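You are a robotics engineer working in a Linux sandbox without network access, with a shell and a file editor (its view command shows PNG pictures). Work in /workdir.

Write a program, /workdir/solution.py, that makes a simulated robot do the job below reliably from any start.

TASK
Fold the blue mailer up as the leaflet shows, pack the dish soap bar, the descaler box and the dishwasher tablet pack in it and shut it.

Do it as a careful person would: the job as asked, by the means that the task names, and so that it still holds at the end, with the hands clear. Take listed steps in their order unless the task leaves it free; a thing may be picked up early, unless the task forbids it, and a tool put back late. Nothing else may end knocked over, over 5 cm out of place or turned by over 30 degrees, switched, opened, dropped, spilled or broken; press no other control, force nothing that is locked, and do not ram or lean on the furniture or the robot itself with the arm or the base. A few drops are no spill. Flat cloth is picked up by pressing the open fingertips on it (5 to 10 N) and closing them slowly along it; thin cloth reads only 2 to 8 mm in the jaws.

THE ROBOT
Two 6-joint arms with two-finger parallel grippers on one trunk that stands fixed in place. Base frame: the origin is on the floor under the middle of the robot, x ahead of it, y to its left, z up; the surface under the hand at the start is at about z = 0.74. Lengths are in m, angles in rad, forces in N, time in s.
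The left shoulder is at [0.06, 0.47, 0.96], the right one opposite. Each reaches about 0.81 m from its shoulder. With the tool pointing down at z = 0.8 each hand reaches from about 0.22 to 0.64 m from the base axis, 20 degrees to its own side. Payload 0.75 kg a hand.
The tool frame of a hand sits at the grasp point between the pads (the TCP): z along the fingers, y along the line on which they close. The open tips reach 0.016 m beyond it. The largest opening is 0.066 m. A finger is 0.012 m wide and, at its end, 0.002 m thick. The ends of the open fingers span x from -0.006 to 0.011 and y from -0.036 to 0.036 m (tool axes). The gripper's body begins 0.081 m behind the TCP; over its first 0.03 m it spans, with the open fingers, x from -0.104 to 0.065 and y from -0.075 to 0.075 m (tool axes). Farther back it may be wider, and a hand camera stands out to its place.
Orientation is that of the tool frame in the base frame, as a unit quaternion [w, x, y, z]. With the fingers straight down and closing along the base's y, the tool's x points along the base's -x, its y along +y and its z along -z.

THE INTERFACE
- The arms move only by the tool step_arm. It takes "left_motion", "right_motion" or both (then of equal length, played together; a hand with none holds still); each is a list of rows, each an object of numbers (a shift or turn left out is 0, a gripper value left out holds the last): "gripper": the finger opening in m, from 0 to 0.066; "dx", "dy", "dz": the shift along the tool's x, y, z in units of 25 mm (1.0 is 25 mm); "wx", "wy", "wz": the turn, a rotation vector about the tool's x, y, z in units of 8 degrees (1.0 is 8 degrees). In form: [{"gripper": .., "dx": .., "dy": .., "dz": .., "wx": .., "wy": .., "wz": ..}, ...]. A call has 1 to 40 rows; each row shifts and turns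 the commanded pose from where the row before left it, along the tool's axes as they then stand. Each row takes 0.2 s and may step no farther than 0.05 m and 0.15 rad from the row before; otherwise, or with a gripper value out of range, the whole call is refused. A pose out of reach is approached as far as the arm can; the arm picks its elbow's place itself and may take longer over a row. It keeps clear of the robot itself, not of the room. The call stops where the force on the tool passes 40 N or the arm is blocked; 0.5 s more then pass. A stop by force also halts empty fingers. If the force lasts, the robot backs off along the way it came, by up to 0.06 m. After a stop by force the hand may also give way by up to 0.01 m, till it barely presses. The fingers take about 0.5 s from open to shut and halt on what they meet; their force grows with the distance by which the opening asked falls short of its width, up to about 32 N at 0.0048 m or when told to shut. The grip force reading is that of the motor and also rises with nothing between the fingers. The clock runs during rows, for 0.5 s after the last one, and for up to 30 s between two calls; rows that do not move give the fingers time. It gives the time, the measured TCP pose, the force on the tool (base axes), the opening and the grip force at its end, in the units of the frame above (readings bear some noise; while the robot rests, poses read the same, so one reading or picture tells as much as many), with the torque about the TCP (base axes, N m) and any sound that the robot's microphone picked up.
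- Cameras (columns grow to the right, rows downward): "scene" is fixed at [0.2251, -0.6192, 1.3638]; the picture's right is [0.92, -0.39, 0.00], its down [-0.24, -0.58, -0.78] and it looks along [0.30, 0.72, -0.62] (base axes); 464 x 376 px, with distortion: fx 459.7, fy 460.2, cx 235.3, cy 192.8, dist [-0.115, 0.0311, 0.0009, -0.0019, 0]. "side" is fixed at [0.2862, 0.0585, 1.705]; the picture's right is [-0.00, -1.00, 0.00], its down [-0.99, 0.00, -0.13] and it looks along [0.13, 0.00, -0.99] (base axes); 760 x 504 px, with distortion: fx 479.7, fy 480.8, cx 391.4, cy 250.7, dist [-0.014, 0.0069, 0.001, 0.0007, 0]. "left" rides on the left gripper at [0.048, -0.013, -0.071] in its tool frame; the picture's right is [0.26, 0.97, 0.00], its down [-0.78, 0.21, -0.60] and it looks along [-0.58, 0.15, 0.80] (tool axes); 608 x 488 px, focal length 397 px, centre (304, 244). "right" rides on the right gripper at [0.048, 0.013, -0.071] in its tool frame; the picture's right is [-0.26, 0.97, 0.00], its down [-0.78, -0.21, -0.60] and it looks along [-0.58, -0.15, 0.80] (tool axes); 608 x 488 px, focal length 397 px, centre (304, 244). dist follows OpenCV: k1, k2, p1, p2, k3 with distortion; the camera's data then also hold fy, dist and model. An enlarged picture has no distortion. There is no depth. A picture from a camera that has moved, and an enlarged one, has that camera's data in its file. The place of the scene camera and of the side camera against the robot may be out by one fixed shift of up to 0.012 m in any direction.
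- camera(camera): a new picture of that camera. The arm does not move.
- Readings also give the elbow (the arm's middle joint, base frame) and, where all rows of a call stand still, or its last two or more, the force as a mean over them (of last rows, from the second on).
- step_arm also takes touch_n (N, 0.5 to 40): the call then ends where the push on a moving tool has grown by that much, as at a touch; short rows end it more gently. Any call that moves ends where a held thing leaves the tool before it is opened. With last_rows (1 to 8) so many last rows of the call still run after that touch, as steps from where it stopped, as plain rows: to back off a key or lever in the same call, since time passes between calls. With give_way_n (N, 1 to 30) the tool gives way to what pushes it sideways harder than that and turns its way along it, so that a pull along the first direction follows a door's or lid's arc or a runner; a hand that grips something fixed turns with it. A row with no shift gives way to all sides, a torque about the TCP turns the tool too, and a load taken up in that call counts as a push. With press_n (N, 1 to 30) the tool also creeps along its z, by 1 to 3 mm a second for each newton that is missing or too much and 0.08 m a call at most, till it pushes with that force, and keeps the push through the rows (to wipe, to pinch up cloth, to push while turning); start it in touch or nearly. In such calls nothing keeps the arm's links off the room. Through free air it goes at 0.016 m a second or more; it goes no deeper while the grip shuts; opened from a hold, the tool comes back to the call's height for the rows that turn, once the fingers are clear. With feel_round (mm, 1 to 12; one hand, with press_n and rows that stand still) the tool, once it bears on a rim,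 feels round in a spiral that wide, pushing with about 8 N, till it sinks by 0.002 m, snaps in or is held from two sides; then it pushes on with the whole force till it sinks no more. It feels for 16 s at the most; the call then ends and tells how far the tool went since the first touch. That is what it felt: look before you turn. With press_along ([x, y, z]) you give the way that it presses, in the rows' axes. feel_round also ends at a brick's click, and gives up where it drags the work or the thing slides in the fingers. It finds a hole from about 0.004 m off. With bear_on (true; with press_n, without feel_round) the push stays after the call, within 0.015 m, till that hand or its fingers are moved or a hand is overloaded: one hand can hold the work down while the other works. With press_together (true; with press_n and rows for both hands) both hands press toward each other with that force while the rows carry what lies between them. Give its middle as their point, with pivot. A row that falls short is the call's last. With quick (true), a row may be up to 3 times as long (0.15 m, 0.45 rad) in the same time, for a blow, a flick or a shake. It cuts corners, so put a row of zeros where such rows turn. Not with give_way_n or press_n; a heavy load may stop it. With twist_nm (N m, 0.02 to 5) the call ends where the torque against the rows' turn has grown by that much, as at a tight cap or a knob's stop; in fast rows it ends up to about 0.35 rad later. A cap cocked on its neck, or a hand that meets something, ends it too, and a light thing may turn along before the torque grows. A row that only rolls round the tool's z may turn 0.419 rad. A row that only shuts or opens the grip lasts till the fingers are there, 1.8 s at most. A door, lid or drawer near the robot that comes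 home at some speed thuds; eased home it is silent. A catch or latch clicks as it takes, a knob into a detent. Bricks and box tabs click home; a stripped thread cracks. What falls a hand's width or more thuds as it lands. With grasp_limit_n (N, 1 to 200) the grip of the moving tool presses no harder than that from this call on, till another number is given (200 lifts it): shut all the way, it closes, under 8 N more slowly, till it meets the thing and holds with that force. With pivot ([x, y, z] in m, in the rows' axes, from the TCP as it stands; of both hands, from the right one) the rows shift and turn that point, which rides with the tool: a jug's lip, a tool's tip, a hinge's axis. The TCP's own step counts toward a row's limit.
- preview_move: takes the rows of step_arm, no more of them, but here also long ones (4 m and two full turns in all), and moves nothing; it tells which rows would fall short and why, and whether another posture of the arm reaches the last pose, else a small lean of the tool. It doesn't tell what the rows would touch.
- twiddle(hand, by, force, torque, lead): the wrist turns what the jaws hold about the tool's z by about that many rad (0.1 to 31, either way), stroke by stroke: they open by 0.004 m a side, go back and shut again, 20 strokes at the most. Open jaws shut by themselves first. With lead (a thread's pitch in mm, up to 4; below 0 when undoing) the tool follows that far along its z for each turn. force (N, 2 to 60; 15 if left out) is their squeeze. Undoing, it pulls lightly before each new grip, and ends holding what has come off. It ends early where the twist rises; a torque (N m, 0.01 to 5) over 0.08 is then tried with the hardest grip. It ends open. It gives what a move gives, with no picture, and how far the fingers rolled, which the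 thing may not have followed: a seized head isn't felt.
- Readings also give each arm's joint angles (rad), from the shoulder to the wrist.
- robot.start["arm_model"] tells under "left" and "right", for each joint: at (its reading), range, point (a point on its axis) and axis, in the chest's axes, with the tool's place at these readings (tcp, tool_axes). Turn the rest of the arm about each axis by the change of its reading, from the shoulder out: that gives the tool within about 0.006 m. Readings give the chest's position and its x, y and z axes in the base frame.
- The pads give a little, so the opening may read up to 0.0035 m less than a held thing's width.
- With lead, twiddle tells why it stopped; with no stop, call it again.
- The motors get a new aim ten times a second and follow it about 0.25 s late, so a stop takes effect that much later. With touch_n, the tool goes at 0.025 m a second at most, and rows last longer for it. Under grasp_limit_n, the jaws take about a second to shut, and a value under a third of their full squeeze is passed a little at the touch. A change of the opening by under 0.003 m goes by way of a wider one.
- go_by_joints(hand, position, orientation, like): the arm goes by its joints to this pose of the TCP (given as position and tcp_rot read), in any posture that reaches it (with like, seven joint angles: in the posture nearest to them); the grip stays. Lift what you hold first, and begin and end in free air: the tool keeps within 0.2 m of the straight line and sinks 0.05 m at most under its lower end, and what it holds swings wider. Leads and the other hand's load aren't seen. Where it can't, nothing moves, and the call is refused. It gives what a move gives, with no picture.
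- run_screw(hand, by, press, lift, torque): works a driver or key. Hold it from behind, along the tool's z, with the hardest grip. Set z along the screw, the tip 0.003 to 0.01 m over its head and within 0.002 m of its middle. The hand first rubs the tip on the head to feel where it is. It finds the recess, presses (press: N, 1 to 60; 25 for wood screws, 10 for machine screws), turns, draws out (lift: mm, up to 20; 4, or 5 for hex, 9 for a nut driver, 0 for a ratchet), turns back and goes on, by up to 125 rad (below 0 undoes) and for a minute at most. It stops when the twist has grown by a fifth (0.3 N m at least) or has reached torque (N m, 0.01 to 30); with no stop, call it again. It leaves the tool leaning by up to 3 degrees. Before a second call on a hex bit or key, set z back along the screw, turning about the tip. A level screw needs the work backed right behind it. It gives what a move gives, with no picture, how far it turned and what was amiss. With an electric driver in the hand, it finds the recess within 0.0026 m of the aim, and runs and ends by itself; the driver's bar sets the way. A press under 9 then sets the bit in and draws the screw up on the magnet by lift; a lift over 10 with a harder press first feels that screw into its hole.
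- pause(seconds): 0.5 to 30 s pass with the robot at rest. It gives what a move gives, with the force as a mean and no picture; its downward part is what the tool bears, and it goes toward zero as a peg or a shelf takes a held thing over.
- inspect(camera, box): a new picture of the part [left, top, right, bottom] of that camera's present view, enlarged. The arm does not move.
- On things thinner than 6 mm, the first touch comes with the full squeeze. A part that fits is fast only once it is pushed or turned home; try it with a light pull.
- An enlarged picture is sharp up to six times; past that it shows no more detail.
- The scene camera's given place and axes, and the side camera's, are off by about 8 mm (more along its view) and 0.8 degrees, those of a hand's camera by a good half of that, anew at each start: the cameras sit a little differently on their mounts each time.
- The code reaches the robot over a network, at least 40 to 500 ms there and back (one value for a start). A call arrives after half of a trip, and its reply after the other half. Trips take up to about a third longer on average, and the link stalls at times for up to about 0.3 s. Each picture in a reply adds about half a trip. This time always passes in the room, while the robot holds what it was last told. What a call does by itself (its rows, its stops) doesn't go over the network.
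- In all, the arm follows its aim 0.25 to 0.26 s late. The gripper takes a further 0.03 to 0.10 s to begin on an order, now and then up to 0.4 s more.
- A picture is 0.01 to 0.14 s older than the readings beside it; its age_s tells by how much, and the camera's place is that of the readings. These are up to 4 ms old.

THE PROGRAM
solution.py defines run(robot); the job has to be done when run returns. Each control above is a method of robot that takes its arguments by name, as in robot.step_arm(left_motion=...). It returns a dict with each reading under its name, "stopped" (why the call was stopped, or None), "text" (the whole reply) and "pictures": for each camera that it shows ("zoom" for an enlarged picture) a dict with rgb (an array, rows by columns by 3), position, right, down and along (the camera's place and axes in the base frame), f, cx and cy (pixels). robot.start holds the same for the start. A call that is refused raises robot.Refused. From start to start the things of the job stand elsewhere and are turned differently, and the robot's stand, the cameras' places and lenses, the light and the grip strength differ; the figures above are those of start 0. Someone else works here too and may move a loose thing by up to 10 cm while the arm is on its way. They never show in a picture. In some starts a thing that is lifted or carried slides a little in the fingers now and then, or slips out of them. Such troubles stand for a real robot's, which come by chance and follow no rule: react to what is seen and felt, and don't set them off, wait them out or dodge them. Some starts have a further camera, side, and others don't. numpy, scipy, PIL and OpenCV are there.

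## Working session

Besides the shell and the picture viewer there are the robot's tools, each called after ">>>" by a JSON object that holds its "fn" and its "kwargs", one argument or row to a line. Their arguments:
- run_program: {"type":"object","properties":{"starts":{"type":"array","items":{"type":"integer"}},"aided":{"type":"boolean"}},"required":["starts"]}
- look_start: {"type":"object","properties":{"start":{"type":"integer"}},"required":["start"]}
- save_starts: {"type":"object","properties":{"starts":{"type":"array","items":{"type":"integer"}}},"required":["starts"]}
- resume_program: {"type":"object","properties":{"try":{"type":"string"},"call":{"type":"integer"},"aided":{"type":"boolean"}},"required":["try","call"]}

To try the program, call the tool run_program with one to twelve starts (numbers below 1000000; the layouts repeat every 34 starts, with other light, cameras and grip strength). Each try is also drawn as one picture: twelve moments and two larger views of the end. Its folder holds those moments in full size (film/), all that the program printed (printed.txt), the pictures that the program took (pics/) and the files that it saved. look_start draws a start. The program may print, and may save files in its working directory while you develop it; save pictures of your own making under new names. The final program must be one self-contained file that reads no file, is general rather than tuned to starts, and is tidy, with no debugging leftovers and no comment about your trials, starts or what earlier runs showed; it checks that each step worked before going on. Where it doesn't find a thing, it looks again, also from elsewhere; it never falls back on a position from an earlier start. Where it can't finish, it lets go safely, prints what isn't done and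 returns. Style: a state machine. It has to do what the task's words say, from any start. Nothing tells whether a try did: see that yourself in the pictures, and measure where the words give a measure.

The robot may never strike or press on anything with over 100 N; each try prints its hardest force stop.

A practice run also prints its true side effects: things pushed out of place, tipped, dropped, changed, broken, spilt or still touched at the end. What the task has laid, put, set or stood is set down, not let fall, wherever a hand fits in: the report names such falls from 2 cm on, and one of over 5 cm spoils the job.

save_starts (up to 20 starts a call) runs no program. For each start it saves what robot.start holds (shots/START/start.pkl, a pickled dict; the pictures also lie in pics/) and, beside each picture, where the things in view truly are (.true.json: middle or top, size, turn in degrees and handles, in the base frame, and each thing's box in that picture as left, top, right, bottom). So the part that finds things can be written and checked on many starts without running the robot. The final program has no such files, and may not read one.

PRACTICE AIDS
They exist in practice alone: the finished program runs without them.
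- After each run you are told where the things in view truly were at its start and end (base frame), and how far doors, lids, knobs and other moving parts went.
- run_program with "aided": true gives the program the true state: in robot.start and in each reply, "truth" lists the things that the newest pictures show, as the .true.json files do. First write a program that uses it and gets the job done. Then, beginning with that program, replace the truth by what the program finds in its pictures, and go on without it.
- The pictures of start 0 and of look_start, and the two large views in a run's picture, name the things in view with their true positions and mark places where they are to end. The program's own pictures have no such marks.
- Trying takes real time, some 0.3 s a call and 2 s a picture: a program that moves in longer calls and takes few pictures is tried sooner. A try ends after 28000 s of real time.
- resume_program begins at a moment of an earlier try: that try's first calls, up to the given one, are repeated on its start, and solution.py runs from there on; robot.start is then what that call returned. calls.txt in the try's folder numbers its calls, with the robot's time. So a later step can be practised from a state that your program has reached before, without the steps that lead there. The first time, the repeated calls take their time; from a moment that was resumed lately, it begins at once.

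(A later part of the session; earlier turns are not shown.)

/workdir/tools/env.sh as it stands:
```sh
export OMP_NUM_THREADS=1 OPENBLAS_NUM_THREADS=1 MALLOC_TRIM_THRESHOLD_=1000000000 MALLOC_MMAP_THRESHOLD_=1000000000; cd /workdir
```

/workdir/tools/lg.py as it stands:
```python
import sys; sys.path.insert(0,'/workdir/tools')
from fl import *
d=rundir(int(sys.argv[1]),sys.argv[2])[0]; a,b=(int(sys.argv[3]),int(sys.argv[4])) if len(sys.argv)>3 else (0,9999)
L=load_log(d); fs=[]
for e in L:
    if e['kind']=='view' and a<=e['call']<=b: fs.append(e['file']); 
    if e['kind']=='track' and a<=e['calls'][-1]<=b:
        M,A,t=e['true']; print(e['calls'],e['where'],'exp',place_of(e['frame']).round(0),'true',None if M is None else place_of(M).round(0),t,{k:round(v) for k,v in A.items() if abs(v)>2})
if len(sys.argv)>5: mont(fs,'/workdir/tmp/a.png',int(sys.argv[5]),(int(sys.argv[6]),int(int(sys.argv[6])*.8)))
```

```bash
cd /workdir; for s in 0 21 6 22; do echo == $s; grep -E " shut:" runs/071_start$s/moves.txt | head -32 | tail -n +9 | cut -c1-128 | awk 'NR<=19'; done
```

```text
== 0
583 954s shut:1875 | L -83 131 165 e -1 0 1 r1.0 F 0 0 -2 g66 | R 22 -9 159 e -3 -1 -2 r0.5 F -2 -2 2 g66 | 
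588 958s shut:1876 | L -15 80 103 e -2 3 -3 r1.2 F 1 -1 1 g40 | R 21 -9 158 e -3 -1 -2 r0.5 F -2 -1 2 g66 | 
589 959s shut:1876 | L -15 79 75 e -2 1 -2 r0.7 F -2 2 2 g40 | R 22 -9 158 e -2 -1 -2 r0.5 F -1 -2 2 g66 | 
590 960s shut:1876 | L -14 77 77 e -1 -0 -0 r0.2 F -2 1 -0 g40 | R 22 -9 158 e -2 -1 -2 r0.5 F -2 -3 2 g66 | 
591 961s shut:1876 | L -12 76 72 e 1 -1 2 r0.3 F -2 2 4 g40 | R 22 -9 158 e -2 -1 -2 r0.5 F -1 -2 2 g66 | 
592 962s shut:1876 | L -13 79 70 e 0 2 -0 r2.7 F -1 1 16 g40 | R 22 -9 158 e -2 -1 -2 r0.4 F -2 -1 2 g66 | 
593 964s shut:1878 | L -13 79 70 e 0 2 -0 r2.7 F -1 1 19 g40 | R 25 -8 137 e -1 0 -1 r0.4 F -2 0 4 g58 | 
594 965s shut:1879 | L -13 79 70 e 0 2 -0 r2.7 F -0 2 19 g40 | R 15 -10 132 e -0 -1 -1 r0.4 F 3 3 1 g44 | 
595 967s shut:1881 | L -13 79 70 e 0 2 -0 r2.7 F -1 2 18 g40 | R -2 -9 122 e 1 -1 2 r0.8 F 2 2 2 g44 | 
596 968s shut:1881 | L -13 79 70 e 0 2 -0 r2.7 F -1 2 20 g40 | R -12 -8 107 e -0 -0 3 r1.1 F 0 -1 3 g44 | 
597 970s shut:1881 | L -12 79 70 e 1 2 -0 r2.7 F 0 1 18 g40 | R -19 -7 87 e -3 1 -2 r1.0 F -2 -0 4 g41 | 
598 972s shut:1881 | L -12 79 70 e 1 2 -0 r2.7 F -0 0 20 g40 | R -21 -7 75 e -2 1 -2 r0.6 F 0 2 3 g41 | 
599 974s shut:1882 | L -13 79 70 e 0 2 -0 r2.7 F -1 1 19 g40 | R -22 -10 81 e 3 -1 -1 r0.4 F -1 -2 2 g47 | 
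600 976s shut:1883 | L -13 79 70 e 0 2 -0 r2.7 F -1 0 18 g40 | R -27 -11 85 e 7 -3 -1 r1.0 F 1 -1 2 g66 | 
601 977s shut:1884 | L -12 79 70 e 1 2 -1 r2.7 F -1 0 18 g40 | R -39 -16 64 e 7 -7 -3 r1.4 F 1 -1 15 g66 | 
602 981s shut:1885 | L -12 79 70 e 1 2 -1 r2.7 F 0 1 19 g40 | R -39 -16 64 e 7 -7 -3 r1.4 F 0 -3 12 g66 | 
603 982s shut:1886 | L -13 79 70 e 0 2 -0 r2.7 F -1 2 19 g40 | R -46 -11 67 e -1 -3 -2 r0.7 F 1 1 -2 g66 | 
604 984s shut:1887 | L -13 79 70 e 0 2 -0 r2.7 F -1 1 19 g40 | R -45 -8 92 e 1 0 0 r0.4 F 0 -1 -2 g66 | 
605 985s shut:1888 | L -13 79 70 e 0 2 -0 r2.7 F -1 1 19 g40 | R -45 -8 93 e 1 1 1 r0.4 F -1 0 -2 g66 | 
== 21
579 930s shut:1875 | L -70 125 157 e 2 -1 2 r0.5 F 1 -0 -2 g66 | R 21 -9 157 e -4 -1 -3 r0.6 F -1 -2 0 g66 | 
584 935s shut:1876 | L -15 77 103 e -2 -1 -2 r0.5 F 0 -0 1 g40 | R 16 -31 157 e -3 -1 -4 r0.6 F -2 -2 -0 g66 | 
585 936s shut:1876 | L -14 77 76 e -1 -0 -1 r0.3 F -2 1 2 g40 | R 16 -31 157 e -3 -1 -4 r0.6 F -1 -1 -0 g66 | 
586 936s shut:1876 | L -13 77 77 e 0 -0 -0 r0.1 F 1 -2 -2 g40 | R 16 -31 157 e -3 -0 -4 r0.6 F -1 -1 0 g66 | 
587 938s shut:1876 | L -12 77 72 e 1 0 2 r0.5 F -2 2 4 g40 | R 16 -31 157 e -3 -0 -4 r0.6 F -0 -2 1 g66 | 
588 939s shut:1876 | L -13 79 70 e 0 1 -0 r2.6 F -0 0 18 g40 | R 16 -31 156 e -3 -0 -4 r0.6 F -1 -1 0 g66 | 
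589 942s shut:1878 | L -13 79 70 e 0 1 -0 r2.9 F -0 2 18 g40 | R 24 -10 133 e -2 -2 -6 r0.6 F 0 -1 2 g58 | 
590 943s shut:1879 | L -13 79 70 e 0 1 -0 r2.9 F -1 1 19 g40 | R 16 -12 129 e 1 -3 -4 r0.7 F 4 4 -0 g43 | 
591 944s shut:1881 | L -13 79 70 e 0 1 -0 r2.9 F -1 1 18 g39 | R 2 -11 121 e 5 -3 0 r0.8 F 5 5 1 g44 | 
592 946s shut:1881 | L -13 79 70 e 0 1 -0 r3.0 F -1 2 18 g39 | R -6 -11 108 e 6 -3 4 r0.8 F 5 3 1 g43 | 
593 948s shut:1881 | L -13 79 70 e 0 1 -0 r3.0 F -1 1 19 g40 | R -10 -10 95 e 6 -1 5 r0.9 F 1 0 8 g44 | 
594 949s shut:1881 | L -13 79 70 e 0 1 -0 r3.0 F -1 3 18 g40 | R -16 -8 82 e 2 0 5 r0.7 F -1 -2 8 g44 | 
595 952s shut:1882 | L -13 78 70 e 0 1 -0 r3.0 F -0 3 17 g40 | R -19 -9 87 e 5 -0 5 r1.1 F -4 -3 6 g49 | 
596 953s shut:1883 | L -13 78 70 e 0 1 -0 r3.0 F -1 2 18 g40 | R -24 -10 90 e 10 -2 4 r1.9 F 2 -1 4 g66 | 
597 954s shut:1884 | L -13 78 70 e 0 1 -0 r3.0 F -2 -0 17 g40 | R -36 -13 65 e 9 -5 -2 r2.4 F 4 3 8 g66 | 
598 958s shut:1885 | L -13 78 70 e 0 1 -0 r3.0 F -1 1 17 g40 | R -37 -13 65 e 9 -5 -2 r2.4 F 5 4 10 g66 | 
599 959s shut:1886 | L -13 78 70 e 0 1 -0 r3.0 F -1 2 18 g40 | R -42 -12 70 e 3 -3 1 r0.4 F 1 -0 2 g66 | 
600 961s shut:1887 | L -13 78 70 e 0 1 -0 r3.0 F -0 0 19 g39 | R -44 -9 93 e 2 -1 1 r0.2 F -0 0 -1 g66 | 
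601 962s shut:1888 | L -13 78 70 e 0 1 -0 r3.0 F -1 2 19 g39 | R -44 -9 94 e 2 -1 2 r0.4 F 0 0 -2 g66 | 
== 6
667 1270s shut:1875 | L -83 127 161 e 3 -2 3 r0.7 F 1 0 -1 g66 | R 22 -7 158 e -3 2 -3 r0.8 F 1 -0 2 g66 | 
672 1276s shut:1876 | L -18 80 103 e -5 3 -3 r1.1 F -2 2 2 g40 | R 14 -51 157 e -2 2 -3 r0.8 F 0 1 3 g66 | 
673 1277s shut:1876 | L -16 78 76 e -3 0 -2 r0.9 F -1 1 2 g40 | R 14 -51 157 e -2 2 -3 r0.8 F -0 -0 3 g66 | 
674 1278s shut:1876 | L -14 77 76 e -1 -0 -1 r0.2 F -2 1 1 g40 | R 14 -51 157 e -2 2 -3 r0.7 F 1 -0 3 g66 | 
675 1280s shut:1876 | L -12 76 71 e 1 -1 1 r0.5 F -2 1 5 g40 | R 14 -51 157 e -2 2 -3 r0.7 F -0 0 3 g66 | 
676 1281s shut:1876 | L -13 78 70 e 0 1 0 r1.4 F 0 0 18 g40 | R 14 -51 157 e -2 2 -3 r0.7 F 1 -0 2 g66 | 
677 1285s shut:1878 | L -13 78 70 e 0 0 0 r1.4 F -1 2 19 g40 | R 23 -10 132 e -3 -2 -6 r1.1 F 0 -1 1 g58 | 
678 1286s shut:1879 | L -13 78 70 e 0 0 0 r1.6 F -1 1 19 g40 | R 15 -13 127 e -0 -5 -7 r1.1 F 5 6 0 g43 | 
679 1288s shut:1881 | L -13 78 70 e 0 0 0 r1.6 F -0 1 18 g40 | R 2 -15 121 e 4 -6 0 r0.9 F 5 3 1 g43 | 
680 1290s shut:1881 | L -13 78 70 e 0 0 -0 r1.6 F -0 0 18 g40 | R -10 -13 107 e 2 -5 3 r0.7 F 4 3 2 g43 | 
681 1292s shut:1881 | L -13 78 70 e 0 0 -0 r1.6 F -2 0 18 g40 | R -15 -11 94 e 1 -3 4 r0.8 F 1 -1 8 g44 | 
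682 1294s shut:1881 | L -13 78 70 e 0 0 0 r1.6 F -2 1 2 g40 | R -18 -9 81 e 0 -1 4 r0.9 F 1 1 2 g47 | stopped in row 3 (right ha
683 1296s shut:1881 | L -15 80 68 e -2 3 -2 r2.1 F 2 0 16 g40 | R -16 -8 80 e 3 -0 4 r0.7 F -2 -5 9 g44 | 
684 1299s shut:1882 | L -15 80 69 e -2 3 -2 r2.2 F 0 0 17 g40 | R -19 -9 84 e 6 -1 3 r0.5 F 0 -2 6 g47 | 
685 1300s shut:1883 | L -15 80 68 e -2 3 -2 r2.2 F 1 0 17 g40 | R -24 -10 88 e 10 -1 3 r1.5 F 0 0 4 g66 | 
686 1302s shut:1884 | L -16 80 68 e -3 3 -2 r2.3 F 1 1 16 g40 | R -37 -12 66 e 9 -4 -1 r1.4 F 5 7 10 g66 | 
687 1306s shut:1885 | L -16 80 68 e -3 3 -2 r2.4 F -0 -1 17 g40 | R -37 -12 65 e 8 -4 -2 r1.4 F 6 6 11 g66 | 
688 1307s shut:1886 | L -16 80 68 e -3 3 -2 r2.4 F 1 0 16 g40 | R -42 -12 70 e 4 -3 1 r0.5 F 2 -1 1 g66 | 
689 1309s shut:1887 | L -16 80 68 e -3 3 -2 r2.4 F 0 0 17 g40 | R -44 -11 92 e 1 -2 -0 r0.4 F 1 -0 -2 g66 | 
== 22
629 1016s shut:1875 | L -75 125 157 e 2 1 1 r0.3 F 3 -2 -0 g66 | R 23 -9 159 e -2 -1 -1 r0.1 F 0 -1 3 g65 | 
634 1021s shut:1876 | L -16 77 103 e -3 -0 -2 r0.5 F -1 1 1 g40 | R 12 -54 159 e -2 -1 -1 r0.1 F 1 -1 2 g65 | 
635 1022s shut:1876 | L -16 76 77 e -3 -1 -1 r0.6 F -1 1 2 g40 | R 12 -54 159 e -2 -1 -1 r0.1 F -0 0 3 g65 | 
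636 1022s shut:1876 | L -12 77 77 e 1 -0 -0 r0.2 F 2 -1 -2 g40 | R 12 -54 159 e -2 -1 -1 r0.1 F -1 -1 2 g65 | 
637 1024s shut:1876 | L -11 78 71 e 2 0 1 r0.5 F -1 2 4 g40 | R 12 -54 159 e -2 -1 -1 r0.1 F 0 -1 2 g65 | 
638 1025s shut:1876 | L -12 77 70 e 1 0 0 r1.0 F -0 3 19 g40 | R 12 -54 159 e -2 -1 -1 r0.1 F 0 -1 2 g65 | 
639 1028s shut:1878 | L -12 78 70 e 1 0 0 r0.9 F -0 2 18 g40 | R 25 -13 128 e -1 -5 -11 r1.5 F -4 -6 -1 g58 | 
640 1029s shut:1879 | L -11 77 70 e 2 0 0 r0.8 F -1 2 18 g40 | R 17 -15 127 e 2 -6 -6 r1.0 F 5 7 -1 g43 | 
641 1031s shut:1881 | L -11 77 70 e 2 0 0 r0.8 F -1 2 18 g40 | R 3 -14 121 e 5 -6 0 r0.8 F 5 5 0 g43 | 
642 1032s shut:1881 | L -11 77 70 e 2 0 0 r0.8 F -1 1 18 g40 | R -5 -13 107 e 7 -5 4 r0.8 F 4 3 2 g43 | 
643 1035s shut:1881 | L -11 77 70 e 2 0 0 r0.9 F -0 1 18 g40 | R -10 -12 90 e 6 -4 0 r0.6 F 2 -0 7 g42 | 
644 1037s shut:1881 | L -11 77 70 e 2 0 0 r0.9 F -1 1 19 g40 | R -12 -11 82 e 6 -2 5 r0.7 F -1 -3 7 g44 | 
645 1039s shut:1882 | L -11 77 70 e 2 0 0 r0.9 F -1 2 19 g40 | R -16 -11 87 e 9 -2 5 r1.2 F 0 -1 5 g48 | 
646 1040s shut:1883 | L -11 77 70 e 2 0 0 r0.9 F -1 0 18 g40 | R -25 -13 89 e 10 -4 3 r1.6 F 1 -2 3 g66 | 
647 1042s shut:1884 | L -11 77 70 e 2 0 0 r0.9 F 0 -1 17 g40 | R -35 -14 67 e 11 -6 -0 r2.2 F 5 5 9 g66 | 
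648 1045s shut:1885 | L -11 77 70 e 2 0 0 r0.9 F -1 0 17 g40 | R -35 -14 66 e 10 -6 -1 r2.3 F 5 6 9 g66 | 
649 1046s shut:1886 | L -11 77 70 e 2 0 0 r0.9 F 0 1 18 g40 | R -40 -12 73 e 5 -3 4 r0.7 F 2 -0 2 g66 | 
650 1048s shut:1887 | L -11 77 70 e 2 0 0 r0.9 F -0 2 18 g40 | R -43 -11 92 e 2 -3 -0 r0.5 F 1 -1 -2 g66 | 
651 1049s shut:1888 | L -11 77 70 e 2 0 0 r0.9 F -0 2 18 g40 | R -43 -11 92 e 2 -2 0 r0.5 F 1 -1 -1 g66 | 
```

```bash
cd /workdir; for s in 0 21 22; do echo == $s; grep -E " shut:" runs/071_start$s/moves.txt | head -8 | cut -c1-128; done; . tools/env.sh; python3 tools/lg.py 71 22 616 633 4 400 | cut -c1-330
```

```text
== 0
570 935s shut:1867 | L 19 37 156 e -2 1 -0 r1.0 F -0 2 12 g2 | R -94 -113 162 e 1 1 1 r0.3 F 2 2 0 g66 | 
571 938s shut:1868 | L 19 37 156 e -2 1 -0 r0.9 F -1 1 11 g2 | R -28 -166 147 e -1 -1 -1 r0.5 F -3 -1 1 g66 | 
573 940s shut:1868 | L 18 37 156 e -2 1 -0 r0.9 F -0 2 12 g2 | R -93 -112 162 e 0 1 1 r0.3 F 3 2 -0 g66 | 
577 944s shut:1869 | L 18 36 156 e -2 1 -1 r0.9 F -2 2 12 g2 | R 24 -122 173 e -1 -1 -1 r0.5 F -3 -2 -1 g66 | 
578 946s shut:1870 | L 18 36 155 e -3 1 -1 r1.2 F 1 1 11 g2 | R 22 -11 160 e -3 -2 0 r0.6 F -4 -4 4 g66 | 
579 947s shut:1872 | L 17 35 158 e -4 -0 2 r0.8 F -2 1 4 g16 | R 22 -10 159 e -3 -2 -2 r0.5 F -3 -3 2 g66 | 
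580 949s shut:1874 | L -6 142 160 e 1 1 -1 r0.5 F 2 -1 -2 g16 | R 22 -10 159 e -3 -1 -2 r0.5 F -2 -3 2 g66 | 
581 951s shut:1875 | L -4 175 151 e -1 -2 2 r0.8 F -0 -0 -3 g66 | R 22 -10 159 e -3 -1 -2 r0.5 F -1 -3 3 g66 | 
== 21
566 912s shut:1867 | L 19 35 156 e -1 -1 -0 r1.1 F 0 1 10 g2 | R -85 -121 160 e -0 0 1 r0.4 F 3 2 0 g66 | 
567 915s shut:1868 | L 19 36 156 e -2 -0 -0 r1.0 F 0 2 11 g2 | R -17 -170 143 e -1 -2 -1 r0.6 F -4 -0 1 g66 | 
569 917s shut:1868 | L 18 35 156 e -2 -1 -1 r1.0 F -1 1 11 g2 | R -85 -119 160 e -1 0 0 r0.5 F 3 2 0 g66 | 
573 921s shut:1869 | L 19 35 156 e -3 -1 -1 r1.2 F 1 2 10 g2 | R 24 -120 173 e -1 1 -1 r0.5 F -4 -1 -1 g66 | 
574 923s shut:1870 | L 19 35 156 e -3 -1 -1 r1.2 F 0 1 11 g2 | R 22 -10 158 e -3 -2 -2 r0.5 F -2 -2 0 g66 | 
575 924s shut:1872 | L 18 33 157 e -3 -2 1 r0.7 F -1 0 5 g16 | R 22 -10 158 e -3 -2 -2 r0.5 F -2 -1 1 g66 | 
576 926s shut:1874 | L -7 139 162 e 2 -2 2 r0.6 F 2 -2 -4 g16 | R 21 -9 158 e -4 -1 -3 r0.5 F -1 -1 -0 g66 | 
577 928s shut:1875 | L -1 166 136 e 1 -1 0 r0.6 F 0 1 -2 g66 | R 21 -9 158 e -4 -1 -3 r0.5 F -2 -1 0 g66 | 
== 22
616 998s shut:1867 | L 20 35 156 e -1 -1 -1 r1.3 F 0 3 10 g2 | R -88 -114 155 e -1 -0 1 r0.4 F 1 2 -1 g65 | 
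617 1000s shut:1868 | L 19 35 155 e -1 -1 -1 r1.1 F -1 1 10 g2 | R -24 -161 138 e -1 -1 -2 r0.4 F -4 -1 2 g65 | 
619 1003s shut:1868 | L 19 35 155 e -2 -1 -1 r1.2 F -0 2 10 g2 | R -87 -112 155 e -1 1 1 r0.7 F 3 2 -1 g65 | 
623 1006s shut:1869 | L 19 36 155 e -2 -1 -1 r1.2 F 0 1 10 g2 | R 23 -120 174 e -2 1 -0 r0.2 F -3 -2 -0 g65 | 
624 1009s shut:1870 | L 19 36 155 e -2 -1 -1 r1.2 F 1 1 10 g2 | R 23 -10 161 e -2 -1 0 r0.1 F -1 0 1 g65 | 
625 1010s shut:1872 | L 19 34 159 e -2 -3 3 r0.7 F -0 1 4 g16 | R 23 -10 160 e -2 -1 -1 r0.1 F -1 -0 1 g65 | 
626 1011s shut:1874 | L -8 142 159 e 1 -1 -1 r0.3 F 1 -1 -3 g16 | R 23 -9 159 e -2 -1 -1 r0.2 F -1 -2 3 g65 | 
627 1014s shut:1875 | L -0 164 145 e 2 -1 2 r0.7 F 0 -1 -3 g66 | R 23 -9 159 e -2 -1 -1 r0.2 F -0 -1 2 g65 | 
[618, 620, 621, 622] step:1337/shut:1868 exp [379.   0.   6.] true [378.   0.   4.] 0 {'tuck': 81, 'left wing': 99, 'lid': 6, 'left top': 82, 'right wing': 99, 'left inner': 98, 'right top': 81, 'left back ear': 89, 'left outer': 90, 'left front ear': 89, 'back': 86}
[628, 630, 631, 632, 633] step:1337/shut:1875 exp [377.   0.   4.] true [374.  40.  18.] 0 {'tuck': 53, 'right wing': 98, 'left wing': 99, 'lid': 4, 'left top': 82, 'right top': 81, 'left back ear': 89, 'left outer': 90, 'left inner': 98, 'right inner': 98, 'right outer': 90, 'left front ear': 89, 'right back ear': 89}
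```

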